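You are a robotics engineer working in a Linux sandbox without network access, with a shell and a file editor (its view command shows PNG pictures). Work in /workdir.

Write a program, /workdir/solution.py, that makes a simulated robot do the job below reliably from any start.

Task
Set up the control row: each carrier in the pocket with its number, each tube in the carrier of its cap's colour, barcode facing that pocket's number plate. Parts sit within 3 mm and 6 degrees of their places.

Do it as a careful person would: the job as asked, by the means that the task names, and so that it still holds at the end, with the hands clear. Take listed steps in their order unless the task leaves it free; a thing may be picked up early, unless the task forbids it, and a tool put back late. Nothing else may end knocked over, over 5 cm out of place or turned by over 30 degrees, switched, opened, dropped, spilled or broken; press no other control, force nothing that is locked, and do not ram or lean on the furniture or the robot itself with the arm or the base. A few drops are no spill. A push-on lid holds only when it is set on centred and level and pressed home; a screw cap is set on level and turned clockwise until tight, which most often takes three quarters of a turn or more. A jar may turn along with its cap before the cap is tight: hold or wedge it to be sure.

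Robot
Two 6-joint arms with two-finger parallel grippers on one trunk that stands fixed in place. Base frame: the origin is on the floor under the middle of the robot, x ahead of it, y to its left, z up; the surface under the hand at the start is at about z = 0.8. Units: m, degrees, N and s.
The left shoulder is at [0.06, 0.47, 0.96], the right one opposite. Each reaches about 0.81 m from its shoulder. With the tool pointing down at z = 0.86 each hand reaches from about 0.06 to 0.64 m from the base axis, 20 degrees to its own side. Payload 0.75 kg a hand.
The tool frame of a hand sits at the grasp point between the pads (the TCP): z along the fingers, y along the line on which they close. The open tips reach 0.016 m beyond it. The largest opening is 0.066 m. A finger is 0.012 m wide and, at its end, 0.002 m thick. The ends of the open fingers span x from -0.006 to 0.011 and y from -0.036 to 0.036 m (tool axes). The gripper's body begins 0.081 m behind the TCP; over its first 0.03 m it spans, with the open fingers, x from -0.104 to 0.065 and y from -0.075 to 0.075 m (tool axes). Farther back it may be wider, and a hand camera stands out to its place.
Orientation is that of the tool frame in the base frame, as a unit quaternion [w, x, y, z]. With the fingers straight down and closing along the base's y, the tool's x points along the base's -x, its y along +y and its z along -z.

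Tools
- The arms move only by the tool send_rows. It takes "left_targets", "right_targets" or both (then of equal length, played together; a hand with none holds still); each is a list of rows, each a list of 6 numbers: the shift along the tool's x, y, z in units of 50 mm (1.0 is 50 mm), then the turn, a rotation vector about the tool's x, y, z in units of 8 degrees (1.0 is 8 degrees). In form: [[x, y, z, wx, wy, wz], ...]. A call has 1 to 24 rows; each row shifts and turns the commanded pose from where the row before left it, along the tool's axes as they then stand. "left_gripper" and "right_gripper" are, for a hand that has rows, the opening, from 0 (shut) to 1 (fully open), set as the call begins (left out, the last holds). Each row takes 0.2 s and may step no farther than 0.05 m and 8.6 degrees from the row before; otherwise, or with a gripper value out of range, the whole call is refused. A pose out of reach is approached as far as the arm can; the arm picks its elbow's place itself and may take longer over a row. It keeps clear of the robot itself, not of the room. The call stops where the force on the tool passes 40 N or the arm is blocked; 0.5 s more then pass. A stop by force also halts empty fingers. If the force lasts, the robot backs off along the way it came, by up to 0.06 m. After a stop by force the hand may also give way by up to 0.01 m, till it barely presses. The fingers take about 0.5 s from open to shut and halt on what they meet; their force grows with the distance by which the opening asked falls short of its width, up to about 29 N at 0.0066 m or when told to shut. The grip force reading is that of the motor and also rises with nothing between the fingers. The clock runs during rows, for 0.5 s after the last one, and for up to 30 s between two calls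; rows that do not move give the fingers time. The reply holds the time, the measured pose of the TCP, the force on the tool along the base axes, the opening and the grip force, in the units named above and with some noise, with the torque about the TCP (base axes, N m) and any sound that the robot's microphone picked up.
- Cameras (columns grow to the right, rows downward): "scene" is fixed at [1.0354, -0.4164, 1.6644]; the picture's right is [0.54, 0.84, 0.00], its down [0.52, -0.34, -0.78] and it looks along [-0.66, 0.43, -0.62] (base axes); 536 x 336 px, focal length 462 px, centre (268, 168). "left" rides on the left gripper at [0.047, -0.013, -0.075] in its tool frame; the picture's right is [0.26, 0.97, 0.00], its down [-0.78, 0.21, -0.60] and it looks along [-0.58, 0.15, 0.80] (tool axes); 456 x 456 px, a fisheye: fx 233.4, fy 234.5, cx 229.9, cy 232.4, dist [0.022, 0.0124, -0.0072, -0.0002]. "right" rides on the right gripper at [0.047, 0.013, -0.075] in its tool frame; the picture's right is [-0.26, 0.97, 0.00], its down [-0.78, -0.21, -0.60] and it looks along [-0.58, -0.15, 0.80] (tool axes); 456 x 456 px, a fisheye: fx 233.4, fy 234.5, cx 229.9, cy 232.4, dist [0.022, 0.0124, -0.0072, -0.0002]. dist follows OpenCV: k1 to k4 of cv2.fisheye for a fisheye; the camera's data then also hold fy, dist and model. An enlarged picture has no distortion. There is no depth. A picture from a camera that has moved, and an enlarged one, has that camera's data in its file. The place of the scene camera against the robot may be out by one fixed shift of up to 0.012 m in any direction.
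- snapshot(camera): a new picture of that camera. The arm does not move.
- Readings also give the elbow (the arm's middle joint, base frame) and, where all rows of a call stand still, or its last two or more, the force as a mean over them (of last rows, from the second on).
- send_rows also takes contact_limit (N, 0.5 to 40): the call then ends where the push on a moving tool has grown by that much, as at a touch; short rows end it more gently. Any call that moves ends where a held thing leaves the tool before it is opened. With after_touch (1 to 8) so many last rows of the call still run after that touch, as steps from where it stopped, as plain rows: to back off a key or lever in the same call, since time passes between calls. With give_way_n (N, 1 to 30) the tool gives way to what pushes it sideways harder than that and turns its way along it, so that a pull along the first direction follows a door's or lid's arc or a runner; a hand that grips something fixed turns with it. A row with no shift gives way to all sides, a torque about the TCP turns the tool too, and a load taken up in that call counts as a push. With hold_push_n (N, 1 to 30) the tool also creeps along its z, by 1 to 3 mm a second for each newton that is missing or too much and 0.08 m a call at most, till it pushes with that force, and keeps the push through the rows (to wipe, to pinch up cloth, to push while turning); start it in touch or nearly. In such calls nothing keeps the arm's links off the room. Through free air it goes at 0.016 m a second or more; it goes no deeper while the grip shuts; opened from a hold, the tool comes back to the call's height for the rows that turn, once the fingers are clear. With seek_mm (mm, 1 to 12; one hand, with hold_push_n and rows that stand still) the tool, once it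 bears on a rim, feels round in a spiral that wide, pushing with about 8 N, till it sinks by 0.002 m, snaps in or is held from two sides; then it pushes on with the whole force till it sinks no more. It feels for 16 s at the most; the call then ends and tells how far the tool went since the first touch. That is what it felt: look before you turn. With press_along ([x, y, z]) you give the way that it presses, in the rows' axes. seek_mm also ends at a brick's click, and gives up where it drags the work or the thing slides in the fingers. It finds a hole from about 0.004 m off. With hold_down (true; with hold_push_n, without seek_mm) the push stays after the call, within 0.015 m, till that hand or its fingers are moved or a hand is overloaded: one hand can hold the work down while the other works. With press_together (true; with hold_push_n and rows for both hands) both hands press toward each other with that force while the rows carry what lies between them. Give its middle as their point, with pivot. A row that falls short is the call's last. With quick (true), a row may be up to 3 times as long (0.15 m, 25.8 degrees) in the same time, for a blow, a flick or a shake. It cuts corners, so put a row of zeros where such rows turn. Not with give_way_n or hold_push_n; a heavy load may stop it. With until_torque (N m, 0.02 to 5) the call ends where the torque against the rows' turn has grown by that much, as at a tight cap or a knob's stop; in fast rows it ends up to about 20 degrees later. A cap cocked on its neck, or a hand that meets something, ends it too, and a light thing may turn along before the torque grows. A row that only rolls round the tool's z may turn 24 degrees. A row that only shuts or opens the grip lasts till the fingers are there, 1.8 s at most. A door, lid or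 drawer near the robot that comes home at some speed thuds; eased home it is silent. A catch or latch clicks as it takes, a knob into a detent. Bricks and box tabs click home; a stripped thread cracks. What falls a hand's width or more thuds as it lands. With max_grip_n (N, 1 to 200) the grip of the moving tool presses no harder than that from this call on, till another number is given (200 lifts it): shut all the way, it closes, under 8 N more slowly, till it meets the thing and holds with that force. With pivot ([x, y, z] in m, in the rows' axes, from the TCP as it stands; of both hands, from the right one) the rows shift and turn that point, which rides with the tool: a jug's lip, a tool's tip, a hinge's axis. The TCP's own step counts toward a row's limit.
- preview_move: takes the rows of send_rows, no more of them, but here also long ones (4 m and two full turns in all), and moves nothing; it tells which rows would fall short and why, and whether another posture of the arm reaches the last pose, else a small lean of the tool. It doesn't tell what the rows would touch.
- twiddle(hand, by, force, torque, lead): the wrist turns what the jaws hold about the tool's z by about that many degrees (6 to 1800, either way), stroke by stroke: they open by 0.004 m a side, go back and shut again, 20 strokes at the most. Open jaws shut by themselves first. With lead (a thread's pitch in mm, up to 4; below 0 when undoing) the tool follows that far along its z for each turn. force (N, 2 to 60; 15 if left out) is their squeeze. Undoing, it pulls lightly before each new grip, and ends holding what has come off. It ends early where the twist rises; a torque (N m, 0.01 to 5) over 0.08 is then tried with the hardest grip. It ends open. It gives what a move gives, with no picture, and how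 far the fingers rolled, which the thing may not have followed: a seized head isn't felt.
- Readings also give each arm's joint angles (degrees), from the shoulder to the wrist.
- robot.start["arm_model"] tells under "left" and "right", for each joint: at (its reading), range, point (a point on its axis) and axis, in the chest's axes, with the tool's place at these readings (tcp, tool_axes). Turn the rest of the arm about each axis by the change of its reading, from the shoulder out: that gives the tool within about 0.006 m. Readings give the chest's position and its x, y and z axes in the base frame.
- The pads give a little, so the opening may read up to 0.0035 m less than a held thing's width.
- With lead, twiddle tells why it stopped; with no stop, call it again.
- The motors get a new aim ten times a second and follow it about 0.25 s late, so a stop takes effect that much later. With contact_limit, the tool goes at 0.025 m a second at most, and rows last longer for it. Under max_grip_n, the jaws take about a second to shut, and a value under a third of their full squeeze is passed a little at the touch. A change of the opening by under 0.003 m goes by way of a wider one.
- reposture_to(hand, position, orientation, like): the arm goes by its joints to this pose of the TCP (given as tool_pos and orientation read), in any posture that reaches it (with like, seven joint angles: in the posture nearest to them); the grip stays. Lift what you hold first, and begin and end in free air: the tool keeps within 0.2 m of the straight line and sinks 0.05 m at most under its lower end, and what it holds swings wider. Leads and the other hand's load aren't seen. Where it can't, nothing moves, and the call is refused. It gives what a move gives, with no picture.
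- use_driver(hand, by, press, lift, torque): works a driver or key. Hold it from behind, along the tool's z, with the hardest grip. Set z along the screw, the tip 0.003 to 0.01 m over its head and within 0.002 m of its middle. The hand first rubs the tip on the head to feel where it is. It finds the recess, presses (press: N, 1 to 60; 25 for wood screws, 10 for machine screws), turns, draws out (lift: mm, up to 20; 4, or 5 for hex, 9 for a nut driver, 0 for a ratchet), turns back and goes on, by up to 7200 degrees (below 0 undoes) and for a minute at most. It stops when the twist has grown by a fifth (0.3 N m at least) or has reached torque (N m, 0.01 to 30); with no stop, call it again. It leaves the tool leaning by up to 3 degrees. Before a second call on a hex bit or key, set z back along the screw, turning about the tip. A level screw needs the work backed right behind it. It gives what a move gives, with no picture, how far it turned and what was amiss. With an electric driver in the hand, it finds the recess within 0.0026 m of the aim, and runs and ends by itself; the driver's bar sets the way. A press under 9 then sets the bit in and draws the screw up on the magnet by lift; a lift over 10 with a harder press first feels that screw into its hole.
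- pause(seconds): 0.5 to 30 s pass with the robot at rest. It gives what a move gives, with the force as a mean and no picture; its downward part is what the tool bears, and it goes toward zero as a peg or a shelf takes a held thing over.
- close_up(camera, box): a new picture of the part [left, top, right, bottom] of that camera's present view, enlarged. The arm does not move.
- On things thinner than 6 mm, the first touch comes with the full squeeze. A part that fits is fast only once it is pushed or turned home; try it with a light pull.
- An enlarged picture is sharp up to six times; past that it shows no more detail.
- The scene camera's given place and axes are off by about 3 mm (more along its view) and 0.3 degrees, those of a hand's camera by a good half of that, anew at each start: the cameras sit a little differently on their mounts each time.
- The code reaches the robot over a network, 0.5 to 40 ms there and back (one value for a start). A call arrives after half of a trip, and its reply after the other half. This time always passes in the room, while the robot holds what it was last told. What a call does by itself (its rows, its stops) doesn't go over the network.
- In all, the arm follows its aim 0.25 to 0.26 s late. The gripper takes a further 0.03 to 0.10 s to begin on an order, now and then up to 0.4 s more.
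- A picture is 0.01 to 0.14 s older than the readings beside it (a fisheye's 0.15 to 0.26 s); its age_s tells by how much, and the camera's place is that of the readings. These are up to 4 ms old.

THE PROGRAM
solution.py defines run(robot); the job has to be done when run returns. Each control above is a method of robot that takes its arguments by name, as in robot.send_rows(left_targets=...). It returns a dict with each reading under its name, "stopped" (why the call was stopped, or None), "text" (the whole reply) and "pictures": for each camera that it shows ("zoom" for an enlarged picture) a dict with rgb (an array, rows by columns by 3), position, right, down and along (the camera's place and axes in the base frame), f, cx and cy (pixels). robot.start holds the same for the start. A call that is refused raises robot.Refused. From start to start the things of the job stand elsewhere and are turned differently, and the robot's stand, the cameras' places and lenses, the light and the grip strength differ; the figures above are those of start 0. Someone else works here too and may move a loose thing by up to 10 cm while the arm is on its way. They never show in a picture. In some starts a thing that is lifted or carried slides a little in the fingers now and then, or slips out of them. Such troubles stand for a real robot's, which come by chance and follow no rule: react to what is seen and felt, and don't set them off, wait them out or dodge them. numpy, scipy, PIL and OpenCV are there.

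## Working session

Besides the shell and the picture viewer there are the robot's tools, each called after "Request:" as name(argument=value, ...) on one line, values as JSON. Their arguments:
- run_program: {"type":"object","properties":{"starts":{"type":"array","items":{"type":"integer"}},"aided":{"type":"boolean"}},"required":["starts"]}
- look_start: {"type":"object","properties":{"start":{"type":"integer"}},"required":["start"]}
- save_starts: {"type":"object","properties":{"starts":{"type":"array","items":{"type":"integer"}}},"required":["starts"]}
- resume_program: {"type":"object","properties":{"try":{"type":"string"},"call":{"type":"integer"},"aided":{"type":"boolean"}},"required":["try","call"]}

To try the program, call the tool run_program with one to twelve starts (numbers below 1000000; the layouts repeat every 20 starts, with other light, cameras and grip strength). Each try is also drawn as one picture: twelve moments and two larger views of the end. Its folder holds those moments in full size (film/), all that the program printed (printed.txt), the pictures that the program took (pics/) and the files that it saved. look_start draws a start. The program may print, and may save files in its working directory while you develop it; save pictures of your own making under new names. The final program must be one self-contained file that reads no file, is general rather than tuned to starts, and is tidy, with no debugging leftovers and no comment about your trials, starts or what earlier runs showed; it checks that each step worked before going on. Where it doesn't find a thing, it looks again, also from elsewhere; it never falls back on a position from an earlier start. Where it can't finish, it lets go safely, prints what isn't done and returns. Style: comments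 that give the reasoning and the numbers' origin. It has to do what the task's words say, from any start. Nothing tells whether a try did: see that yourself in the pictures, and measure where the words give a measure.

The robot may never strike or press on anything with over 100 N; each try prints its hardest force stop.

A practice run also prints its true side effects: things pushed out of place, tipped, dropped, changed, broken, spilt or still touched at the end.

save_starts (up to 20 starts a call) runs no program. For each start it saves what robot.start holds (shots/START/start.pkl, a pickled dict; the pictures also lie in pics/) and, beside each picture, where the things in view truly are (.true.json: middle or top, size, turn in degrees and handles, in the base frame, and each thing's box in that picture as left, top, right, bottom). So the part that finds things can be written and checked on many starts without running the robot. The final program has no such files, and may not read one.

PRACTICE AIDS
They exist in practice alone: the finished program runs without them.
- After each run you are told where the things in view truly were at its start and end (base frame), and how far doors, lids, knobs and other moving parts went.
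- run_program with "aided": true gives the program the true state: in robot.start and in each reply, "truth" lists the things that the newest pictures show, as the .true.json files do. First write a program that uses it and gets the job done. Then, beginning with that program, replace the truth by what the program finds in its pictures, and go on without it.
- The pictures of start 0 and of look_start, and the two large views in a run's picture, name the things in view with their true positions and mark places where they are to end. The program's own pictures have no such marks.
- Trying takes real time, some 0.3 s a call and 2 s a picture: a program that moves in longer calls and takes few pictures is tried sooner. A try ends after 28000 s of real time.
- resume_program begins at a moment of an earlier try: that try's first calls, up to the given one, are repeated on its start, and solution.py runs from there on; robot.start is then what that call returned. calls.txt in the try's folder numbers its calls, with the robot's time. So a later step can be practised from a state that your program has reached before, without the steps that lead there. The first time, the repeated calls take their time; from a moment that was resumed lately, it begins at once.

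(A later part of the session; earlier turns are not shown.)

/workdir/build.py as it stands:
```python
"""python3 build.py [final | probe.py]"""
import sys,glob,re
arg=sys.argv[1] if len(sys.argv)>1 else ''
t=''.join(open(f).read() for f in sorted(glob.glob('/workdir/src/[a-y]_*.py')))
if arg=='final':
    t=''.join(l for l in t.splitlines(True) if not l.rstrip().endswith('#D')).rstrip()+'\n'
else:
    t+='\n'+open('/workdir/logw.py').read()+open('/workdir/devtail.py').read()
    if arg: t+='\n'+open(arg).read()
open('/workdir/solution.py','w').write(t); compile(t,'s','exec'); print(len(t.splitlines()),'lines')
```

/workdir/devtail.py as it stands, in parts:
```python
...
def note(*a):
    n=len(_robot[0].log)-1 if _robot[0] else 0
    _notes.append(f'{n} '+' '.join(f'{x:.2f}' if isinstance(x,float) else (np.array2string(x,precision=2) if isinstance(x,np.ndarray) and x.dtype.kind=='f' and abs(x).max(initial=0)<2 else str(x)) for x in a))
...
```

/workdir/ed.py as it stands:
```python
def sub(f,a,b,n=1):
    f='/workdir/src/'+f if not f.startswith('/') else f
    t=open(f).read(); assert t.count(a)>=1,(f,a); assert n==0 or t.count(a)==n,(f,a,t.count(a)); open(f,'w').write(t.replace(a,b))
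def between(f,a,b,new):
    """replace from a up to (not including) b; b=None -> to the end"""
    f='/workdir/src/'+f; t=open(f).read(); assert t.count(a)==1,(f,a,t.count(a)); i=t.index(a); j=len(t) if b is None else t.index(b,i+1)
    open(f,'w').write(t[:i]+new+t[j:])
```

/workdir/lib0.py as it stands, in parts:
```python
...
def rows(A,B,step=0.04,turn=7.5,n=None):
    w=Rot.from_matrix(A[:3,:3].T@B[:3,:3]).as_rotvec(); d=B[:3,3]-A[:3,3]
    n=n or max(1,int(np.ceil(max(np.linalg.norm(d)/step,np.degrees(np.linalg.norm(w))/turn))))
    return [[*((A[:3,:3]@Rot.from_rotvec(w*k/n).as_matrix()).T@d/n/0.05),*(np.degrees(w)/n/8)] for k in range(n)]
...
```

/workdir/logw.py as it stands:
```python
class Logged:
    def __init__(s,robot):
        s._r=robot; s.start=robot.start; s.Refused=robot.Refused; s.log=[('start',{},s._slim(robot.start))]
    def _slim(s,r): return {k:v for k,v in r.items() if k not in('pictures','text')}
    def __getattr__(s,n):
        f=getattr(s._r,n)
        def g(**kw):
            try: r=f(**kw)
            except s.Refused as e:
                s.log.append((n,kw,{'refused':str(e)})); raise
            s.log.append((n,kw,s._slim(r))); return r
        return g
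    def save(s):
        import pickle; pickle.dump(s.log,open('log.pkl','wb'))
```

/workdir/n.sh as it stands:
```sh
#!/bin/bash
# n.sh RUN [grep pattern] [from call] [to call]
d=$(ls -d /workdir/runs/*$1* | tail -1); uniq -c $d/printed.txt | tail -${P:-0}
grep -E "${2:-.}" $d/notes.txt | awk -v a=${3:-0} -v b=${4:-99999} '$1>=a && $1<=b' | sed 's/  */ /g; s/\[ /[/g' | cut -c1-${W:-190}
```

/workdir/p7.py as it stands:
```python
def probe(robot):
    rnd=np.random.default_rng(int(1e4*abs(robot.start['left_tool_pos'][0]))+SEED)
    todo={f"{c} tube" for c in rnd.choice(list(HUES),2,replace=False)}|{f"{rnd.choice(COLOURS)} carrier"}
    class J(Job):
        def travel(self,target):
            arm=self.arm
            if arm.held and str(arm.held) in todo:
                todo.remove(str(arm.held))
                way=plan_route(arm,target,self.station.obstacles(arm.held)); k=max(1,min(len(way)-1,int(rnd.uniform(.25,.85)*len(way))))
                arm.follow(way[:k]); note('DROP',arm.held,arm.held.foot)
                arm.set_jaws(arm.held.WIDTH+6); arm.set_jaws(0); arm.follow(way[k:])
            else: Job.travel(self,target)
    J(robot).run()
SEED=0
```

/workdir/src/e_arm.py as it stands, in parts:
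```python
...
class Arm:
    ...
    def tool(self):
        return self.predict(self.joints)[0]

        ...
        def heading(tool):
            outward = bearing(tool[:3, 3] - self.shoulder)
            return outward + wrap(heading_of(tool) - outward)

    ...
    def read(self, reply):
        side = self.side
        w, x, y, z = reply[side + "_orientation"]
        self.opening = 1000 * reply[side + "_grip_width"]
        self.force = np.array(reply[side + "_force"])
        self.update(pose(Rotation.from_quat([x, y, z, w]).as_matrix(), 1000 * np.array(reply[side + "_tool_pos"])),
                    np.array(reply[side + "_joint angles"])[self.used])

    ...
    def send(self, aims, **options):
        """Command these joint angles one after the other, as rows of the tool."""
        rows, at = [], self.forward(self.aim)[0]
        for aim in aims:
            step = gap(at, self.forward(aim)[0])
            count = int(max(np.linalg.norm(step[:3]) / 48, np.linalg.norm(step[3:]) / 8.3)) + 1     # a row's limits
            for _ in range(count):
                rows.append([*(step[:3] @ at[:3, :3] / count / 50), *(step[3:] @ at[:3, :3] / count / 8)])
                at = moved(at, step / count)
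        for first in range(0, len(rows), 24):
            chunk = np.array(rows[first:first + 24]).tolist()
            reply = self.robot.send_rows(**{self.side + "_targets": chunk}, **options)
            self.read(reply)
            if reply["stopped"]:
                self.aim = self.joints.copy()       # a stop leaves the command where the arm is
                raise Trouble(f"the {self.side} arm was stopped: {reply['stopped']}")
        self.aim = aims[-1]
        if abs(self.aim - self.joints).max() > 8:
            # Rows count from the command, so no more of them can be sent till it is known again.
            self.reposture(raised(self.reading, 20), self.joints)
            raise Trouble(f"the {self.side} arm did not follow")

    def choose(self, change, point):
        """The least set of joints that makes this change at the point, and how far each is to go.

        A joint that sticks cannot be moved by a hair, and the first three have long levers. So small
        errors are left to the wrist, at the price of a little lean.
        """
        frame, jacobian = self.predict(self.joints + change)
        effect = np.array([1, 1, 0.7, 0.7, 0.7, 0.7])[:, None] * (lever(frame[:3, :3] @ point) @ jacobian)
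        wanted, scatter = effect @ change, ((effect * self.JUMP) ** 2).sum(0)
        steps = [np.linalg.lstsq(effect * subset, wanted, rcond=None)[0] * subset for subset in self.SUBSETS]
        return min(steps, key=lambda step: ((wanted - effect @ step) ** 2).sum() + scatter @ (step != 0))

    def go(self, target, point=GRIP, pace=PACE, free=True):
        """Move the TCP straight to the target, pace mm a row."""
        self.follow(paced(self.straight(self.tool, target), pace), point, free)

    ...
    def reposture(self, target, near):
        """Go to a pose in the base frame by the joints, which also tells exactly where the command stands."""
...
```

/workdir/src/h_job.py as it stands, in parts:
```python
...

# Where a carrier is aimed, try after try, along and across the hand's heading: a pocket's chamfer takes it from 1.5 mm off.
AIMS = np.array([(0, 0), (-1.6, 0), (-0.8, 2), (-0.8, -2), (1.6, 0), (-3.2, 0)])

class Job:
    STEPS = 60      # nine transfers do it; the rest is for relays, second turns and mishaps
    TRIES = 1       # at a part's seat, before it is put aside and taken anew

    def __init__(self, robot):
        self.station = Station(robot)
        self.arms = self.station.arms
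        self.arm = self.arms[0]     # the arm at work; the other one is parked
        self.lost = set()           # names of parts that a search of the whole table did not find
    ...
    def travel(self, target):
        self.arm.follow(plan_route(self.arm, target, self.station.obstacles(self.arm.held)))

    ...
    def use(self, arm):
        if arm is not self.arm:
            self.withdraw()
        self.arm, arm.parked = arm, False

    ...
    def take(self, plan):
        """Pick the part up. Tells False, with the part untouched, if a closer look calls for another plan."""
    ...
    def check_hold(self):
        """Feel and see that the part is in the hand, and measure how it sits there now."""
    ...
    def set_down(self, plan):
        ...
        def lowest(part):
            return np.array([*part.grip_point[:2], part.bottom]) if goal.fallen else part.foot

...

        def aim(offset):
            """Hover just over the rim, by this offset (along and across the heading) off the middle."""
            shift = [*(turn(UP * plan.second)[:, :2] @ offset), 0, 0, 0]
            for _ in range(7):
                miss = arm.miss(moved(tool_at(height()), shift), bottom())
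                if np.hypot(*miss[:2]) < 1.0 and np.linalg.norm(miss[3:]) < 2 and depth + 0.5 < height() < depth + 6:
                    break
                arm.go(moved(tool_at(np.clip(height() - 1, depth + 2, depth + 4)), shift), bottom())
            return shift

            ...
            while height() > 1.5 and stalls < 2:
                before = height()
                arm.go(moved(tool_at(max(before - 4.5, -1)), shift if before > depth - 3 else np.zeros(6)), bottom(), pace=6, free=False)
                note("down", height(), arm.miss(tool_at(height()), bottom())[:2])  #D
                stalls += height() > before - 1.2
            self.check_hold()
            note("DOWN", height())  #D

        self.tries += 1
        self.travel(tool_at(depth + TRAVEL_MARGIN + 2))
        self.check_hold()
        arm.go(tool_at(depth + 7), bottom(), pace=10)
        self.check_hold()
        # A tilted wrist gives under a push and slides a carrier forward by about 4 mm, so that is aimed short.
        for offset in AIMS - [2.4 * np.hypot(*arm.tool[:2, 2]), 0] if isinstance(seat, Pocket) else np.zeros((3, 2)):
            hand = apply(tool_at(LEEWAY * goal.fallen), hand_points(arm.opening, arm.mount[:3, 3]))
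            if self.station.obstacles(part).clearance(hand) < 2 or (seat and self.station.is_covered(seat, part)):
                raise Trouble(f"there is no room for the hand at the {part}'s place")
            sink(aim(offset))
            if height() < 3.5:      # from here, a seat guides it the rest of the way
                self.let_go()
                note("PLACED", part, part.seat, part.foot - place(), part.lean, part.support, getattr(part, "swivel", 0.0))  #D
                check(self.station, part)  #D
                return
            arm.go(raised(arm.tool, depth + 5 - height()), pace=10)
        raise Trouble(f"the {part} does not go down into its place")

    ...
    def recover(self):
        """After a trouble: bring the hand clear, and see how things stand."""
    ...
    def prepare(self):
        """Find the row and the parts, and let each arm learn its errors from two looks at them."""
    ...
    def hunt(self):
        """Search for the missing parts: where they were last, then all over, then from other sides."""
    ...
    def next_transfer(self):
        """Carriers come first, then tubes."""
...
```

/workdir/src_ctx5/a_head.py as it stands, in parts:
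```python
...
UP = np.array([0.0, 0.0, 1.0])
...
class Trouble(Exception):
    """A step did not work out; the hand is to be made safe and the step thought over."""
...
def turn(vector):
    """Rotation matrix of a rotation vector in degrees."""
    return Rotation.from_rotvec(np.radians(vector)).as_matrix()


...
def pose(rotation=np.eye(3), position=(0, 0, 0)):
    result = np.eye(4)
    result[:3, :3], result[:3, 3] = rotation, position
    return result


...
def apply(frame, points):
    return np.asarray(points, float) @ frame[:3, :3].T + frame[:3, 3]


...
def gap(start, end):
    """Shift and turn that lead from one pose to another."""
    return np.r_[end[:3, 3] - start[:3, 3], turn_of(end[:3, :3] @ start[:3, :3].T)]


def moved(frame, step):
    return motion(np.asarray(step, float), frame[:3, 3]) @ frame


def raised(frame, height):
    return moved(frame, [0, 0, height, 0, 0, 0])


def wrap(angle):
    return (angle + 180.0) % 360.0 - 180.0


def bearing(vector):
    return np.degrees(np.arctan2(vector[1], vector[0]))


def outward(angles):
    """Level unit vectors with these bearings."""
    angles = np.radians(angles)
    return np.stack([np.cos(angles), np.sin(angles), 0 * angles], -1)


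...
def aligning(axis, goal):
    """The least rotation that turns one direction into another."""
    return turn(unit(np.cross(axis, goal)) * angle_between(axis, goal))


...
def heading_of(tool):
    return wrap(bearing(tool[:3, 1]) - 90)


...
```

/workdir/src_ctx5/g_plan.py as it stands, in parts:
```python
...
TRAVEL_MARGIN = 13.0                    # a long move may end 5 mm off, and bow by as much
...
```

```bash
cd /workdir && cat > st.py <<'EOF'
"""python3 st.py RUN... : tries per placement, and the stall heights"""
import sys,glob,re,collections
C=collections.Counter(); H=[]
for r in sys.argv[1:]:
  for d in sorted(glob.glob(f'/workdir/runs/{r}*')):
    try: L=open(d+'/notes.txt').read().splitlines()
    except FileNotFoundError: continue
    cur=None; downs=[]; steps=[]
    for l in L:
        w=l.split()
        if len(w)<2: continue
        if w[1]=='PLAN': cur=(w[3],'seat' if w[5]!='None' else 'table'); downs=[]; steps=[]; pl=l
        elif w[1]=='down': steps.append(float(w[2]))
        elif w[1]=='DOWN':
            downs.append(float(w[2]))
            if float(w[2])>=3.5: H.append((d.split('/')[-1],w[0],cur,pl.split('tilt')[-1],steps))
            steps=[]
        elif w[1]=='PLACED': C[cur,len(downs)]+=1
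        elif w[1]=='TROUBLE' and 'go down' in l: C[cur,'fail']+=1
for k in sorted(C,key=str): print(k,C[k])
for h in H: print(*h)
EOF
python3 st.py 014 019 020
```

```text
(('carrier', 'seat'), 'fail') 3
(('carrier', 'seat'), 1) 55
(('carrier', 'seat'), 2) 2
(('carrier', 'table'), 1) 10
(('tube', 'seat'), 1) 51
(('tube', 'seat'), 2) 1
(('tube', 'table'), 1) 1
014_start2 117 ('carrier', 'seat')  24 -55 -60 [8.76, 8.79]
014_start2 154 ('carrier', 'seat')  36 -55 -55 [8.91, 7.52, 7.15]
014_start2 164 ('carrier', 'seat')  36 -55 -55 [8.82, 8.65]
014_start2 175 ('carrier', 'seat')  36 -55 -55 [9.61, 9.77]
014_start2 187 ('carrier', 'seat')  36 -55 -60 [10.38, 9.23, 9.48]
014_start2 192 ('carrier', 'seat')  36 -55 -60 [7.49]
014_start2 198 ('carrier', 'seat')  36 -55 -60 [8.74, 9.05]
014_start4 84 ('carrier', 'seat')  18 55 60 [7.92, 7.88]
020_start1009 99 ('carrier', 'seat')  36 60 40 [12.16, 11.8, 10.83]
020_start1009 104 ('carrier', 'seat')  36 60 40 [8.77, 8.0, 7.33]
020_start1009 116 ('carrier', 'seat')  36 60 40 [13.53, 13.25, 12.97]
020_start1009 122 ('carrier', 'seat')  36 60 40 [12.4, 10.82, 10.85]
020_start1009 129 ('carrier', 'seat')  36 60 40 [15.47, 14.05, 13.69]
020_start1009 138 ('carrier', 'seat')  36 60 40 [11.53, 9.34, 8.37, 7.99]
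020_start1009 516 ('tube', 'seat')  48 20 25 [26.28, 18.57, 16.79, 15.28, 13.16, 9.33, 8.44, 4.93, 4.63]
```

```bash
cd /workdir && cat > p9.py <<'EOF'
ROCKS={'A':None,
 'B':([(0,0),(-2.5,0),(2.5,0),(0,2.5),(0,-2.5),(0,0)],4.5),
 'C':([(0,0),(-2.5,0),(2.5,0),(0,2.5),(0,-2.5),(0,0)],8.0),
 'D':([(0,0),(0,0),(0,0),(0,0)],10.0)}
def probe(robot):
    rnd=np.random.default_rng(int(1e4*abs(robot.start['left_tool_pos'][0])))
    class J(Job):
        def trial(self,plan,bias,kind):
            arm, part, goal, seat = plan.arm, plan.part, plan.goal, plan.goal.seat
            depth = seat.RIM - seat.FLOOR
            place=lambda: seat.floor+bias
            bottom=lambda: apply(np.linalg.inv(arm.tool), part.foot)
            height=lambda: (part.foot - place())[2]
            def tool_at(level):
                change = turn(UP * (plan.second - heading_of(arm.tool)))
                change = aligning(change @ part.axis, goal.axis) @ change
                rotation = change @ arm.tool[:3, :3]
                return pose(rotation, place() + level * UP - rotation @ arm.hold[:3, 3])
            def sh(offset): return [*(turn(UP * plan.second)[:, :2] @ offset), 0, 0, 0]
            self.travel(tool_at(depth + TRAVEL_MARGIN + 2)); self.check_hold()
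            arm.go(tool_at(depth + 7), bottom(), pace=10); self.check_hold()
            shift=sh(np.array([-2.4*np.hypot(*arm.tool[:2, 2]),0]))
            for _ in range(7):
                miss = arm.miss(moved(tool_at(height()), shift), bottom())
                if np.hypot(*miss[:2]) < 1.0 and np.linalg.norm(miss[3:]) < 2 and depth + 0.5 < height() < depth + 6: break
                arm.go(moved(tool_at(np.clip(height() - 1, depth + 2, depth + 4)), shift), bottom())
            hs=[];F=[]
            if ROCKS[kind] is None:
                stalls = 0
                while height() > 1.5 and stalls < 2:
                    before = height()
                    arm.go(moved(tool_at(max(before - 4.5, -1)), shift if before > depth - 3 else np.zeros(6)), bottom(), pace=6, free=False)
                    stalls += height() > before - 1.2; hs.append(height()); F.append(arm.force[2])
            else:
                rocks,push=list(ROCKS[kind][0]),4.5
                while height()>1.5:
                    before=height()
                    arm.go(moved(tool_at(max(before - push, -1 if push<5 else -3)), shift), bottom(), pace=6, free=False); hs.append(height()); F.append(arm.force[2])
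                    if height()>before-1.2:
                        if not rocks or height()<3: break
                        shift,push=sh(np.array(rocks.pop(0),float)),ROCKS[kind][1]
                    elif height()<depth-3: shift=np.zeros(6)
            h0=arm.hold.copy(); self.check_hold()
            note('TRIAL',kind,'ok' if height()<3.5 else 'FAIL',part.colour,plan.tilt,'bias',turn(UP*plan.second).T@bias,np.array(hs),'F',max(F),'slid',gap(h0,arm.hold))
            arm.go(raised(arm.tool, depth + 16 - height()), pace=10)
    j=J(robot); j.prepare(); j.hunt()
    for n in range(5):
        plan=j.next_transfer()
        try:
            j.use(plan.arm); j.take(plan)
            if plan.goal.seat:
                for k in range(3):
                    bias=outward(rnd.uniform(0,360))*rnd.uniform(1.0,2.5)
                    for kind in rnd.permutation(list(ROCKS)): j.trial(plan,bias,kind)
            j.set_down(plan)
        except Trouble as t: note('TROUBLE',t); j.recover()
EOF
python3 build.py p9.py
```

```text
2071 lines
```

Request:
run_program(starts=[1009,1002,1029])

```text
start 1009: the program ran to its end; ended at 648 s after 569 calls; force stops 0; side effects: none; picture: runs/021_start1009/film.png
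truly, at the start (base frame, m): red banded carrier middle [0.475, 0.12, 0.823], turned 24.0 degrees; yellow banded carrier middle [0.545, 0.213, 0.823], turned -16.0 degrees; green banded carrier middle [0.454, 0.022, 0.823], turned -119.0 degrees; blue banded carrier middle [0.431, 0.185, 0.823], turned 105.0 degrees; grey banded carrier middle [0.383, 0.109, 0.823], turned 145.0 degrees; red capped control tube middle [0.405, -0.078, 0.845], turned -40.0 degrees; yellow capped control tube middle [0.405, -0.166, 0.845], turned -125.0 degrees; green capped control tube middle [0.405, -0.034, 0.845], turned -80.0 degrees; blue capped control tube middle [0.405, -0.122, 0.845], turned -155.0 degrees
truly, at the end (base frame, m): red banded carrier middle [0.567, 0.135, 0.828], turned 24.0 degrees; yellow banded carrier middle [0.559, 0.078, 0.828], turned 2.0 degrees; green banded carrier middle [0.555, 0.019, 0.828], turned -123.0 degrees; blue banded carrier middle [0.431, 0.185, 0.823], turned 105.0 degrees; grey banded carrier middle [0.567, -0.097, 0.828], turned 119.0 degrees; red capped control tube middle [0.405, -0.078, 0.845], turned -40.0 degrees; yellow capped control tube middle [0.405, -0.166, 0.845], turned -125.0 degrees; green capped control tube middle [0.405, -0.034, 0.845], turned -80.0 degrees; blue capped control tube middle [0.405, -0.122, 0.845], turned -155.0 degrees; far left drawer middle [0.478, -0.006, 0.626], slid to 0.0 (shut 0.0, open 0.36); flat-top tube carrier middle [0.659, -0.546, 0.913], turned -65.0 degrees
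truly, parts that move: far left drawer slides from 0 (shut) to 360 (open) mm: 0 at the start, 0 to 0 on the way, 0 at the end

start 1002: the program ran to its end; ended at 687 s after 660 calls; force stops 0; side effects: none; picture: runs/021_start1002/film.png
truly, at the start (base frame, m): red banded carrier middle [0.321, 0.108, 0.823], turned 48.0 degrees; yellow banded carrier middle [0.382, 0.274, 0.823], turned 130.0 degrees; green banded carrier middle [0.38, 0.195, 0.823], turned 97.0 degrees; blue banded carrier middle [0.512, 0.322, 0.823], turned -157.0 degrees; grey banded carrier middle [0.49, 0.259, 0.823], turned -99.0 degrees; red capped control tube middle [0.355, -0.028, 0.845], turned -40.0 degrees; yellow capped control tube middle [0.355, -0.116, 0.845], turned -125.0 degrees; green capped control tube middle [0.355, 0.016, 0.845], turned -80.0 degrees; blue capped control tube middle [0.355, -0.072, 0.845], turned -155.0 degrees
truly, at the end (base frame, m): red banded carrier middle [0.518, 0.185, 0.828], turned 68.0 degrees; yellow banded carrier middle [0.508, 0.127, 0.828], turned 102.0 degrees; green banded carrier middle [0.506, 0.069, 0.828], turned 82.0 degrees; blue banded carrier middle [0.508, 0.011, 0.828], turned 179.0 degrees; grey banded carrier middle [0.443, 0.189, 0.826], turned -120.0 degrees; red capped control tube middle [0.355, -0.028, 0.845], turned -40.0 degrees; yellow capped control tube middle [0.355, -0.116, 0.845], turned -125.0 degrees; green capped control tube middle [0.355, 0.016, 0.845], turned -80.0 degrees; blue capped control tube middle [0.355, -0.072, 0.845], turned -155.0 degrees; far left drawer middle [0.428, 0.044, 0.626], slid to 0.0 (shut 0.0, open 0.36); flat-top tube carrier middle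 [0.609, -0.496, 0.913], turned -65.0 degrees; sample tube middle [0.66, -0.489, 0.946], turned -30.0 degrees; funnel-mouth tube carrier middle [0.66, -0.489, 0.913], turned -80.0 degrees
truly, parts that move: far left drawer slides from 0 (shut) to 360 (open) mm: 0 at the start, 0 to 0 on the way, 0 at the end

start 1029: the program ran to its end; ended at 943 s after 881 calls; force stops 0; side effects: none; picture: runs/021_start1029/film.png
truly, at the start (base frame, m): red banded carrier middle [0.475, 0.12, 0.823], turned 24.0 degrees; yellow banded carrier middle [0.545, 0.213, 0.823], turned -16.0 degrees; green banded carrier middle [0.454, 0.022, 0.823], turned -119.0 degrees; blue banded carrier middle [0.431, 0.185, 0.823], turned 105.0 degrees; grey banded carrier middle [0.383, 0.109, 0.823], turned 145.0 degrees; red capped control tube middle [0.405, -0.078, 0.845], turned -40.0 degrees; yellow capped control tube middle [0.405, -0.166, 0.845], turned -125.0 degrees; green capped control tube middle [0.405, -0.034, 0.845], turned -80.0 degrees; blue capped control tube middle [0.405, -0.122, 0.845], turned -155.0 degrees
truly, at the end (base frame, m): red banded carrier middle [0.566, 0.136, 0.828], turned 25.0 degrees; yellow banded carrier middle [0.557, 0.077, 0.828], turned -49.0 degrees; green banded carrier middle [0.555, 0.019, 0.828], turned -124.0 degrees; blue banded carrier middle [0.559, -0.039, 0.828], turned 115.0 degrees; grey banded carrier middle [0.568, -0.095, 0.828], turned 123.0 degrees; red capped control tube middle [0.405, -0.078, 0.845], turned -40.0 degrees; yellow capped control tube middle [0.405, -0.166, 0.845], turned -125.0 degrees; green capped control tube middle [0.405, -0.034, 0.845], turned -80.0 degrees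; blue capped control tube middle [0.405, -0.122, 0.845], turned -155.0 degrees; far left drawer middle [0.478, -0.006, 0.626], slid to 0.0 (shut 0.0, open 0.36); flat-top tube carrier middle [0.659, -0.546, 0.913], turned -65.0 degrees
truly, parts that move: far left drawer slides from 0 (shut) to 360 (open) mm: 0 at the start, 0 to 0 on the way, 0 at the end
```

```bash
cd /workdir && for s in 1009 1002 1029; do grep -E 'TRIAL|TROUBLE' runs/021_start$s/notes.txt | sed 's/  */ /g; s/\[ /[/g' | cut -c1-200; done > /tmp/tr.txt; awk '{c[$3" "$4]++} END{for(k in c) print k,c[k]}' /tmp/tr.txt | sort; grep -E 'FAIL|TROUBLE' /tmp/tr.txt; echo; awk '$4=="ok"' /tmp/tr.txt | awk 'gsub(/\./,".")>16' | head -40
```

```text
A FAIL 5
A ok 32
B FAIL 1
B ok 36
C FAIL 2
C ok 33
D FAIL 2
D ok 35
the grey 1
the left 2
the right 1
292 TRIAL A FAIL yellow 30 bias [-0.80 -0.99 0.00] [5.3 1.1] F 3.50 slid [0.22 0.07 -0.20 -0.08 0.50 0.05]
379 TRIAL A FAIL grey 36 bias [1.76 1.48 0.00] [11.5 8.7 8.1 7.7] F 5.90 slid [0.8 0.0 -0.9 -0.1 2.2 0.1]
395 TRIAL D FAIL grey 36 bias [1.76 1.48 0.00] [7.5 3.8 2.4 3.0 3.0 3.0 3.0 2.9] F 9.20 slid [1.2 0.5 -3.4 -0.4 4.5 0.4]
402 TROUBLE the right arm did not follow
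407 TROUBLE the grey carrier is not where it was
442 TRIAL A FAIL green 36 bias [1.04 -0.70 0.00] [10.7 8.9 8.6] F 6.20 slid [0.12 0.21 -0.14 -0.16 0.15 0.12]
65 TRIAL C FAIL red 12 bias [1.20 -1.80 0.00] [10.0 10.1 4.5 4.6 4.7 4.2 3.7 3.7] F 10.50 slid [-5.9 -0.3 -2.8 0.7 -11.6 -0.2]
316 TROUBLE the left arm was stopped: stopped in row 2 (left hand): the held thing left the tool; the commanded pose is now the measured one
656 TROUBLE the left arm was stopped: stopped in row 11 (left hand): the held thing left the tool; the commanded pose is now the measured one
109 TRIAL C FAIL red 24 bias [1.91 0.83 0.00] [10.0 9.9 9.8 5.7 5.7 5.4 5.7 5.3 4.8] F 13.90 slid [-1.9 -0.0 -3.5 0.2 -4.7 -0.1]
287 TRIAL B FAIL yellow 30 bias [0.88 -1.85 0.00] [10.4 9.2 9.3 9.1 8.5 8.3 8.4 8.1 8.3] F 11.80 slid [0.31 0.10 -1.19 -0.09 0.45 0.05]
659 TRIAL D FAIL green 36 bias [1.64 -1.35 0.00] [9.2 9.1 9.4 9.6 9.3 9.3] F 10.60 slid [0.52 0.39 -1.01 -0.25 1.30 0.22]
687 TRIAL A FAIL green 36 bias [1.64 -1.35 0.00] [9.2 9.3 9.3] F 4.00 slid [-0.02 -0.23 0.02 0.18 -0.03 -0.17]
736 TRIAL A FAIL blue 42 bias [-1.77 -1.58 0.00] [11.6 10.6 10.6] F 2.50 slid [0.09 -0.32 -0.15 0.22 0.02 -0.20]

392 TRIAL C ok grey 36 bias [-1.06 -0.18 0.00] [12.5 12.4 9.8 8.4 6.6 2.2 1.5] F 5.00 slid [0.07 -0.15 0.06 0.15 0.29 -0.11]
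```

```bash
cd /workdir && W=200 ./n.sh 021_start1002 'PLAN|TROUBLE|PLACED|MISSING|forget|add' | tail -22
```

```text
4 add red carrier [-183.2 36.7 -0.0] 0.00 44 1.00
4 add yellow carrier [-122.7 203.3 -0.0] 0.00 39 1.00
4 add green carrier [-124.5 124.6 -0.0] 0.00 44 1.00
4 add yellow tube [-150.3 -186.6 5.0] 0.00 33 1.00
4 add blue tube [-150.4 -142.5 5.0] 0.00 31 1.00
4 add red tube [-150.4 -98.6 5.0] 0.00 31 1.00
4 add green tube [-150.2 -54.6 5.0] 0.00 31 1.00
6 add grey carrier [-15.2 189.0 -0.0] 0.00 43 1.00
6 add blue carrier [6.9 251.7 -0.0] 0.00 44 1.00
182 PLACED red carrier red pocket [0.38 -0.91 0.00] 0.00 0.84 0.00
316 TROUBLE the left arm was stopped: stopped in row 2 (left hand): the held thing left the tool; the commanded pose is now the measured one
489 PLACED green carrier green pocket [0.25 -0.38 0.00] 0.00 0.98 0.00
642 PLACED blue carrier blue pocket [-0.34 -0.99 0.00] 0.00 0.92 0.00
656 TROUBLE the left arm was stopped: stopped in row 11 (left hand): the held thing left the tool; the commanded pose is now the measured one
660 forget grey carrier
```

```bash
cd /workdir && W=220 ./n.sh 021_start1009 '.' 392 410; echo; W=220 ./n.sh 021_start1002 '.' 312 324;  echo; W=220 ./n.sh 021_start1002 '.' 650 662; sed -n '396,404p' runs/021_start1009/calls.txt | cut -c1-250
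```

```text
392 go right by [-0.9 -0.0 -6.0 -0.7 1.1 -0.3] miss [-1.8 -0.4 -6.0 -0.6 1.1 -0.1] dq [-0.05 0.53 0.09 1.12 -0.08 -0.95] lag [0.1 -0.0 -0.2 2.6 -0.6 -2.5] F [-7.9 -5.1 8.1]
393 go right by [-1.1 -0.0 -6.0 -0.6 1.1 -0.1] miss [-1.9 -0.4 -6.0 -0.6 1.2 -0.2] dq [0.03 0.55 0.01 0.16 0.01 0.25] lag [0.16 0.00 -0.17 1.65 -0.56 -1.28] F [-8.2 -6.7 9.2]
394 go right by [-1.2 -0.0 -6.0 -0.6 1.2 -0.2] miss [-2.3 -0.3 -5.9 -0.6 1.1 0.0] dq [-0.00 0.46 0.09 0.80 0.15 -0.63] lag [0.2 -0.1 -0.1 2.3 -0.2 -1.9] F [-9.3 -7.9 6.8]
395 look right SOUND [0.26 -0.16 -1.20 -0.03 0.05 -0.01] greP33:1.00 bluP78:0.82 greP68:0.81
395 HOLD grey carrier 31.50 [-3.2 0.3 -4.9] [2.9 1.9 57.2] 0.61
395 TRIAL D FAIL grey 36 bias [1.76 1.48 0.00] [7.5 3.8 2.4 3.0 3.0 3.0 3.0 2.9] F 9.20 slid [1.2 0.5 -3.4 -0.4 4.5 0.4]
396 go right by [0.0 0.0 22.0 0.0 0.0 0.0] miss [1.55 -1.17 -0.34 -0.57 0.46 -0.06] dq [-0.14 0.11 -0.23 -0.43 0.22 0.25] lag [0.0 -2.3 -0.5 0.7 -0.2 -1.1] F [5.6 2.3 -5.8]
396 route right [10.3 -115.0 67.0] [10.5 -115.6 65.6] nod 0 top 66.97 cost 373.48
397 go right by [0.2 -0.7 -1.4 1.4 -2.4 0.0] miss [-0.79 -0.14 -0.52 0.71 -0.81 0.11] dq [-0.03 0.10 0.03 0.65 -0.04 -0.70] lag [0.0 -2.2 0.2 1.9 -0.6 -2.1] F [10.0 6.8 -4.5]
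398 look right SOUND [0.67 0.27 1.01 -0.04 -0.06 0.05] redP23:1.00 yelP50:0.74 greP94:0.72 bluP101:0.84 greP75:0.80
398 HOLD grey carrier 31.50 [-3.0 0.2 -3.7] [2.9 3.2 57.1] 0.93
399 go right by [-2.2 -1.0 -9.2 3.2 -2.9 0.2] miss [0.15 1.52 -0.22 0.16 0.75 0.65] dq [0.0 0.1 -0.2 3.8 0.3 -3.7] lag [-0.0 -0.5 0.1 5.4 -0.3 -5.3] F [0.4 -0.8 2.5]
400 look right SOUND [-0.00 -0.78 -1.11 -0.13 0.04 -0.22] redP25:1.00 yelP46:0.70 greP90:0.66 bluP101:0.76 greP70:0.81
400 HOLD grey carrier 31.50 [-3.0 0.1 -3.6] [-0.6 0.5 57.3] 0.95
402 TROUBLE the right arm did not follow
403 go right by [0.0 0.0 13.7 0.0 0.0 0.0] miss [-0.4 -1.0 -3.0 -0.5 0.7 -0.1] dq [-0.04 0.21 -0.02 -1.03 0.27 1.10] lag [-0.0 -2.1 -0.5 0.3 0.1 -0.3] F [7.3 3.6 -7.0]
404 look right SOUND [0.16 0.08 -0.82 -0.01 0.01 -0.02] redP26:1.00 yelP54:0.59 greP93:0.68 bluP102:0.84 greP75:0.81
405 route right [6.0 -120.0 68.7] [5.5 -120.5 117.5] nod 0 top 160.93 cost 550.75
406 go right by [-0.5 -0.5 48.8 0.1 1.8 0.8] miss [-0.5 3.2 -0.6 0.0 -0.3 0.1] dq [0.35 0.21 -0.20 -0.65 -0.30 0.64] lag [0.08 -2.00 -0.04 0.54 -0.62 -0.41] F [11.7 8.3 -3.5]
407 look right SOUND [0.58 -0.27 0.36 -0.09 -0.18 0.08] redP38:0.97 yelP58:0.81 greP98:0.88 bluP98:0.86 greP85:0.56 redC63:0.95 yelC86:0.94
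407 forget grey carrier
407 TROUBLE the grey carrier is not where it was
408 go right by [0.0 0.0 11.3 0.0 0.0 0.0] miss [0.55 0.41 -0.74 -0.49 0.48 -0.02] dq [0.05 0.14 -0.07 -0.41 -0.14 0.40] lag [0.05 -1.96 -0.16 0.05 -0.29 -0.13] F [9.9 6.2 -4.2]
409 look right SOUND [-0.18 0.34 -0.08 -0.01 0.01 -0.01] redP39:0.97 yelP59:0.90 greP98:0.89 bluP93:0.83 greP23:0.91 redC72:0.90 yelC86:0.92
409 add grey carrier [12.3 -116.5 4.3] 0.00 72 0.92
409 route right [5.2 -123.8 131.1] [-269.2 -458.4 260.0] nod 0 top 260.00 cost 604.00
410 go right by [-274.4 -334.7 128.9 -16.9 46.6 -37.4] miss [2.8 -2.0 -4.9 -0.9 1.3 -0.4] dq [-0.02 1.44 -0.21 -0.64 0.30 0.37] lag [-0.11 -0.59 -0.13 0.01 0.08 -0.16] F [6.1 1.8 2.0]

312 go left by [1.53 1.69 -1.71 -1.33 -0.55 -0.31] miss [0.0 2.4 -0.3 -0.2 -0.5 -0.1] dq [-0.19 -0.20 0.42 0.02 -0.14 -0.42] lag [-0.26 -0.61 0.27 0.35 -0.56 -0.53] F [2.0 -2.1 2.4]
313 look left SOUND [-0.05 -0.00 -0.06 0.00 -0.03 -0.01] redP40:0.93 yelP65:0.75 greP26:1.00 redC80:0.84
313 HOLD yellow carrier 31.60 [1.9 -0.1 6.5] [0.4 -0.2 57.3] 0.98
314 go left by [-0.4 4.3 -3.4 -0.2 -0.4 -0.1] miss [-1.95 -0.27 -0.75 -0.80 -0.12 -0.21] dq [0.20 -0.06 0.21 -0.20 0.01 0.17] lag [-0.16 -0.66 0.28 -0.26 -0.48 0.05] F [2.4 -1.2 2.8]
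315 go left by [-2.1 0.4 -1.0 -0.8 -0.1 -0.2] miss [0.18 -1.46 -0.26 -0.93 -0.73 -0.13] dq [0.10 -0.02 -0.02 0.06 -0.18 -0.13] lag [-0.06 -0.68 0.25 0.30 -0.34 -0.37] F [-1.60 1.00 1.70]
316 TROUBLE the left arm was stopped: stopped in row 2 (left hand): the held thing left the tool; the commanded pose is now the measured one
318 go left by [0.0 0.0 12.6 0.0 0.0 0.0] miss [-2.8 0.2 -11.2 0.8 1.8 -0.1] dq [0.01 1.09 0.11 0.45 0.16 -0.13] lag [0.03 -1.03 0.09 0.32 -0.09 -0.23] F [12.6 -7.6 -1.5]
319 go left by [0.0 0.0 38.1 0.0 0.0 0.0] miss [-2.7 2.0 -9.8 0.8 1.1 -0.2] dq [-0.01 0.71 0.37 -0.05 0.38 -0.13] lag [0.02 -0.87 -0.72 0.05 0.21 -0.30] F [2.0 -1.9 -6.4]
320 look left SOUND [0.14 -0.24 0.35 -0.04 -0.00 -0.04] redP30:0.83 yelP48:1.00 greP96:0.92 bluP55:0.93 redC62:1.00 redT24:1.00
321 route left [4.3 57.9 141.6] [-126.8 127.3 86.0] nod 0 top 141.58 cost 158.37
322 go left by [-131.0 69.4 -55.6 -1.4 1.2 9.9] miss [0.3 0.2 -5.2 0.4 0.2 0.1] dq [0.11 0.77 -0.02 -0.44 -0.29 0.52] lag [0.28 -0.45 0.30 0.03 -0.60 0.29] F [7.4 -5.2 -2.0]
323 look left SOUND [0.61 -0.02 -0.01 -0.15 -0.05 0.02] redP28:1.00 yelP47:1.00 greP100:0.91 bluP93:0.82 greP80:0.90 yelC67:0.94 greC82:0.94 greC67:0.99
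324 go left by [0.2 0.4 -21.1 0.7 0.4 0.1] miss [-1.3 1.3 -4.7 0.1 -0.2 -0.1] dq [-0.03 0.63 -0.13 -0.22 0.46 -0.07] lag [0.18 0.75 0.08 0.03 0.01 -0.24] F [-2.2 2.0 1.2]

650 go left by [-1.9 0.0 -4.4 -0.0 -0.3 0.1] miss [-0.14 -1.16 -0.39 -0.41 -1.18 0.17] dq [0.05 0.07 0.13 0.91 -0.16 -1.08] lag [-0.25 0.53 -0.28 -0.39 0.23 0.42] F [-6.7 0.2 1.7]
651 go left by [-0.31 -1.11 -0.44 -0.41 -1.18 0.17] miss [1.70 -0.50 0.35 -0.19 -1.68 0.34] dq [0.03 -0.07 -0.04 0.26 -0.38 -0.61] lag [-0.22 0.47 -0.32 -0.19 -0.07 0.14] F [-7.9 1.5 1.5]
652 go left by [1.46 -0.48 0.30 -0.19 -1.68 0.34] miss [0.32 -0.01 -0.49 0.03 -1.27 0.34] dq [0.03 -0.02 0.03 -0.14 -0.20 -0.18] lag [-0.19 0.45 -0.29 -0.46 -0.40 0.27] F [-4.9 1.1 2.4]
653 SHUT grey carrier 31.70 [-0.27 0.21 -1.12 0.12 -1.23 0.08]
654 go left by [0.0 0.0 13.2 0.0 0.0 0.0] miss [-1.55 -0.17 -0.97 0.36 0.87 -0.30] dq [0.07 0.01 0.03 -0.65 0.26 0.66] lag [-0.15 -1.11 -0.22 -1.44 0.28 1.22] F [4.4 -1.6 -7.3]
655 look left SOUND [0.04 -0.32 0.31 -0.02 0.03 0.01] redC32:0.81
655 HOLD grey carrier 31.70 [1.83 -0.07 -0.06] [0.3 0.2 57.3] 0.85
655 route left [-15.9 190.9 58.6] [10.4 -114.3 73.0] nod 0 top 77.28 cost 371.45
656 TROUBLE the left arm was stopped: stopped in row 11 (left hand): the held thing left the tool; the commanded pose is now the measured one
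658 go left by [0.0 0.0 13.9 0.0 0.0 0.0] miss [-2.2 0.0 -12.0 1.0 1.7 -0.2] dq [0.01 1.30 0.00 1.00 0.07 -0.85] lag [0.04 0.18 -0.21 -0.12 0.22 0.04] F [9.0 -6.7 -4.7]
659 go left by [0.0 0.0 41.5 0.0 0.0 0.0] miss [1.5 -2.4 -2.1 -0.1 0.1 -0.4] dq [-0.00 0.65 -0.57 0.51 0.01 -0.73] lag [0.04 0.19 -0.95 -0.10 0.19 -0.27] F [1.4 -0.7 -6.3]
660 look left SOUND [0.46 -0.04 -0.99 -0.04 0.10 0.01] redP51:0.96 yelP57:0.95 greP38:0.82 bluP62:0.94 greP59:0.98 redC85:0.92 yelC85:0.93 greC85:0.93 bluT23:1.00 redT35:0.91 greT34:1.00 bluC67:0.91
660 forget grey carrier
396 447.2 s send_rows
397 452.0 s send_rows
398 452.0 s snapshot
399 454.1 s send_rows
400 454.1 s snapshot
401 455.6 s send_rows
402 456.7 s reposture_to
403 457.8 s send_rows
404 457.8 s snapshot
```

```bash
cd /workdir && cat > e1.py <<'EOF'
from ed import *
between('e_arm.py','''        for first in range(0, len(rows), 24):''','''    def choose(''','''        self.aim, fault = aims[-1], None
        for first in range(0, len(rows), 24):
            if not fault:
                reply = self.robot.send_rows(**{self.side + "_targets": np.array(rows[first:first + 24]).tolist()}, **options)
                self.read(reply)
                fault = reply["stopped"]
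        if fault or abs(self.aim - self.joints).max() > 8:
            # Rows count from the command, so no more of them can be sent till it is known again.
            self.aim = self.joints.copy()
            self.reposture(raised(self.reading, 20), self.joints)
            raise Trouble(f"the {self.side} arm did not get there ({fault or 'its joints did not follow'})")

''')
between('h_job.py','# Where a carrier is aimed','class Job:','''# Offsets along and across the hand's heading. A pocket's chamfer takes a carrier from 1.5 mm off.
AIMS = np.array([(0, 0), (-1.6, 0), (0, 2), (0, -2)])                           # for one try after the other
ROCKS = np.array([(0, 0), (-2.5, 0), (2.5, 0), (0, 2.5), (0, -2.5), (0, 0)])    # for a part that has caught


''')
between('h_job.py','''        def tool_at(level):''','''        self.tries += 1''','''        def tool_at(level, offset=(0, 0)):
            """The tool's pose for the part as it is to end, but that far over its place and by an offset beside it."""
            change = turn(UP * (plan.second - heading_of(arm.tool)))
            change = aligning(change @ part.axis, goal.axis) @ change
            if seat and isinstance(part, Tube) and part.read:
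                change = turn(UP * np.clip(wrap(180 - bearing(change @ part.frame[:3, 0])), -10, 10)) @ change
            rotation = change @ arm.tool[:3, :3]
            turned = type(part)(None, pose(rotation @ arm.hold[:3, :3], rotation @ arm.hold[:3, 3]))
            return pose(rotation, place() + turn(UP * plan.second) @ [*offset, level] - lowest(turned))

        def aim(offset):
            """Hover just over the rim."""
            for _ in range(7):
                miss = arm.miss(tool_at(height(), offset), bottom())
                if np.hypot(*miss[:2]) < 1.0 and np.linalg.norm(miss[3:]) < 2 and depth + 0.5 < height() < depth + 6:
                    break
                arm.go(tool_at(np.clip(height() - 1, depth + 2, depth + 4), offset), bottom())

        def sink(offset):
            """Go down in short steps, which the soft joints turn into a light push.

            A harder push would shift the part in the fingers, so one that catches in its seat is rocked instead.
            """
            rocks = list(ROCKS if seat else ROCKS[:1])
            while height() > 1.5:
                before = height()
                arm.go(tool_at(max(before - 4.5, -1), offset), bottom(), pace=6, free=False)
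                note("down", height(), arm.miss(tool_at(height()), bottom())[:2])  #D
                if height() < before - 1.2:
                    offset = offset if height() > depth - 3 else (0, 0)
                elif rocks and height() > 3:
                    offset = rocks.pop(0)
                else:
                    break
            self.check_hold()
            note("DOWN", height())  #D

''')
sub('h_job.py','''            sink(aim(offset))
''','''            aim(offset)
            sink(offset)
''')
EOF
python3 e1.py && python3 build.py p7.py
```

```text
2036 lines
```

Request:
run_program(starts=[18,19,3,1002], aided=true)

```text
start 18: the program ran to its end; ended at 665 s after 441 calls; force stops 0; side effects: none; picture: runs/022_start18/film.png
truly, at the start (base frame, m): red banded carrier middle [0.42, 0.141, 0.823], turned -179.0 degrees; yellow banded carrier middle [0.353, -0.01, 0.823], turned -34.0 degrees; green banded carrier middle [0.444, -0.229, 0.823], turned 67.0 degrees; blue banded carrier middle [0.356, 0.086, 0.823], turned -4.0 degrees; grey banded carrier middle [0.534, 0.175, 0.823], turned 90.0 degrees; red capped control tube middle [0.355, -0.128, 0.845], turned -40.0 degrees; yellow capped control tube middle [0.355, -0.216, 0.845], turned -125.0 degrees; green capped control tube middle [0.355, -0.084, 0.845], turned -80.0 degrees; blue capped control tube middle [0.355, -0.172, 0.845], turned -155.0 degrees; far left drawer middle [0.428, -0.056, 0.626], slid to 0.0 (shut 0.0, open 0.36); pack of surface wipes middle [0.42, -0.05, 0.609], turned -93.0 degrees
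truly, at the end (base frame, m): red banded carrier middle [0.517, 0.085, 0.828], turned -179.0 degrees; yellow banded carrier middle [0.508, 0.029, 0.828], turned -44.0 degrees; green banded carrier middle [0.477, -0.065, 0.827], turned 99.0 degrees; blue banded carrier middle [0.508, -0.089, 0.828], turned -13.0 degrees; grey banded carrier middle [0.518, -0.145, 0.828], turned 55.0 degrees; red capped control tube middle [0.517, 0.084, 0.863], turned -92.0 degrees; yellow capped control tube middle [0.507, 0.03, 0.863], turned -90.0 degrees; green capped control tube middle [0.355, -0.084, 0.845], turned -80.0 degrees; blue capped control tube middle [0.508, -0.089, 0.863], turned -90.0 degrees; flat-top tube carrier middle [0.609, -0.596, 0.913], turned -65.0 degrees; sample tube middle [0.66, -0.589, 0.946], turned -30.0 degrees; funnel-mouth tube carrier middle [0.66, -0.589, 0.913], turned -80.0 degrees
truly, parts that move: far left drawer slides from 0 (shut) to 360 (open) mm: 0 at the start, 0 to 0 on the way, 0 at the end; middle left drawer slides from 0 (shut) to 360 (open) mm: 0 at the start, 0 to 0 on the way, 0 at the end
Trouble: the right arm did not get there (stopped in row 5 (right hand): the held thing left the tool; the commanded pose is now the measured one).
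Trouble: the red tube slipped out of the fingers.
Not done: green tube, green carrier.

start 19: the program ran to its end; ended at 720 s after 484 calls; force stops 0; side effects: none; picture: runs/022_start19/film.png
truly, at the start (base frame, m): red banded carrier middle [0.456, -0.165, 0.823], turned 170.0 degrees; yellow banded carrier middle [0.397, 0.131, 0.823], turned 136.0 degrees; green banded carrier middle [0.518, 0.111, 0.823], turned 5.0 degrees; blue banded carrier middle [0.385, -0.062, 0.823], turned -98.0 degrees; grey banded carrier middle [0.426, 0.059, 0.823], turned 112.0 degrees; red capped control tube middle [0.405, -0.178, 0.845], turned -40.0 degrees; yellow capped control tube middle [0.405, -0.266, 0.845], turned -125.0 degrees; green capped control tube middle [0.405, -0.134, 0.845], turned -80.0 degrees; blue capped control tube middle [0.405, -0.222, 0.845], turned -155.0 degrees
truly, at the end (base frame, m): red banded carrier middle [0.568, 0.035, 0.828], turned -137.0 degrees; yellow banded carrier middle [0.558, -0.021, 0.828], turned 119.0 degrees; green banded carrier middle [0.556, -0.08, 0.828], turned 0.0 degrees; blue banded carrier middle [0.558, -0.137, 0.828], turned -103.0 degrees; grey banded carrier middle [0.568, -0.196, 0.828], turned 139.0 degrees; red capped control tube middle [0.568, 0.035, 0.863], turned -90.0 degrees; yellow capped control tube middle [0.559, -0.02, 0.863], turned -91.0 degrees; green capped control tube middle [0.557, -0.079, 0.863], turned -89.0 degrees; blue capped control tube middle [0.558, -0.136, 0.863], turned -89.0 degrees
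truly, parts that move: far left drawer slides from 0 (shut) to 360 (open) mm: 0 at the start, 0 to 0 on the way, 0 at the end; middle left drawer slides from 0 (shut) to 360 (open) mm: 0 at the start, 0 to 0 on the way, 0 at the end
Trouble: the grey carrier slipped out of the fingers.
Trouble: the grey carrier is not where it was.
Trouble: the grey carrier is not where it was.
Trouble: the yellow tube slipped out of the fingers.
Trouble: the red tube slipped out of the fingers.
The control row is set up.

start 3: the program ran to its end; ended at 856 s after 605 calls; force stops 0; side effects: none; picture: runs/022_start3/film.png
truly, at the start (base frame, m): red banded carrier middle [0.339, 0.081, 0.823], turned -82.0 degrees; yellow banded carrier middle [0.458, 0.236, 0.823], turned 101.0 degrees; green banded carrier middle [0.38, 0.236, 0.823], turned 71.0 degrees; blue banded carrier middle [0.359, 0.009, 0.823], turned 42.0 degrees; grey banded carrier middle [0.39, -0.144, 0.823], turned -9.0 degrees; red capped control tube middle [0.305, -0.078, 0.845], turned -40.0 degrees; yellow capped control tube middle [0.305, -0.166, 0.845], turned -125.0 degrees; green capped control tube middle [0.305, -0.034, 0.845], turned -80.0 degrees; blue capped control tube middle [0.305, -0.122, 0.845], turned -155.0 degrees; far left drawer middle [0.378, -0.006, 0.626], slid to 0.0 (shut 0.0, open 0.36)
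truly, at the end (base frame, m): red banded carrier middle [0.468, 0.135, 0.828], turned -75.0 degrees; yellow banded carrier middle [0.458, 0.076, 0.828], turned 77.0 degrees; green banded carrier middle [0.454, 0.019, 0.828], turned -178.0 degrees; blue banded carrier middle [0.459, -0.037, 0.828], turned 81.0 degrees; grey banded carrier middle [0.467, -0.095, 0.828], turned -34.0 degrees; red capped control tube middle [0.466, 0.136, 0.863], turned -91.0 degrees; yellow capped control tube middle [0.458, 0.076, 0.863], turned -91.0 degrees; green capped control tube middle [0.454, 0.019, 0.863], turned -90.0 degrees; blue capped control tube middle [0.459, -0.037, 0.863], turned -91.0 degrees; flat-top tube carrier middle [0.559, -0.546, 0.913], turned -65.0 degrees; sample tube middle [0.61, -0.539, 0.946], turned -30.0 degrees; funnel-mouth tube carrier middle [0.61, -0.539, 0.913], turned -80.0 degrees; middle left drawer middle [0.378, -0.485, 0.626], slid to 0.0 (shut 0.0, open 0.36)
truly, parts that move: far left drawer slides from 0 (shut) to 360 (open) mm: 0 at the start, 0 to 0 on the way, 0 at the end; middle left drawer slides from 0 (shut) to 360 (open) mm: 0 at the start, 0 to 0 on the way, 0 at the end
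Trouble: the green carrier slipped out of the fingers.
Trouble: the green carrier is not where it was.
Trouble: the green tube slipped out of the fingers.
Trouble: the yellow tube slipped out of the fingers.
Trouble: the green tube has slid in the fingers.
The control row is set up.

start 1002: the program ran to its end; ended at 686 s after 470 calls; force stops 0; side effects: none; picture: runs/022_start1002/film.png
truly, at the start (base frame, m): red banded carrier middle [0.321, 0.108, 0.823], turned 48.0 degrees; yellow banded carrier middle [0.382, 0.274, 0.823], turned 130.0 degrees; green banded carrier middle [0.38, 0.195, 0.823], turned 97.0 degrees; blue banded carrier middle [0.512, 0.322, 0.823], turned -157.0 degrees; grey banded carrier middle [0.49, 0.259, 0.823], turned -99.0 degrees; red capped control tube middle [0.355, -0.028, 0.845], turned -40.0 degrees; yellow capped control tube middle [0.355, -0.116, 0.845], turned -125.0 degrees; green capped control tube middle [0.355, 0.016, 0.845], turned -80.0 degrees; blue capped control tube middle [0.355, -0.072, 0.845], turned -155.0 degrees
truly, at the end (base frame, m): red banded carrier middle [0.518, 0.185, 0.828], turned 62.0 degrees; yellow banded carrier middle [0.509, 0.127, 0.828], turned 103.0 degrees; green banded carrier middle [0.505, 0.071, 0.828], turned 50.0 degrees; blue banded carrier middle [0.509, 0.012, 0.828], turned -178.0 degrees; grey banded carrier middle [0.517, -0.045, 0.828], turned -93.0 degrees; red capped control tube middle [0.518, 0.185, 0.863], turned -88.0 degrees; yellow capped control tube middle [0.509, 0.127, 0.863], turned -91.0 degrees; green capped control tube middle [0.506, 0.072, 0.863], turned -90.0 degrees; blue capped control tube middle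 [0.509, 0.011, 0.863], turned -90.0 degrees; flat-top tube carrier middle [0.609, -0.496, 0.913], turned -65.0 degrees; sample tube middle [0.66, -0.489, 0.946], turned -30.0 degrees; funnel-mouth tube carrier middle [0.66, -0.489, 0.913], turned -80.0 degrees
truly, parts that move: far left drawer slides from 0 (shut) to 360 (open) mm: 0 at the start, 0 to 0 on the way, 0 at the end; middle left drawer slides from 0 (shut) to 360 (open) mm: 0 at the start, 0 to 0 on the way, 0 at the end
Trouble: the green carrier is not where it was.
Trouble: the blue carrier slipped out of the fingers.
Trouble: the green tube slipped out of the fingers.
Trouble: the yellow tube slipped out of the fingers.
The control row is set up.
```

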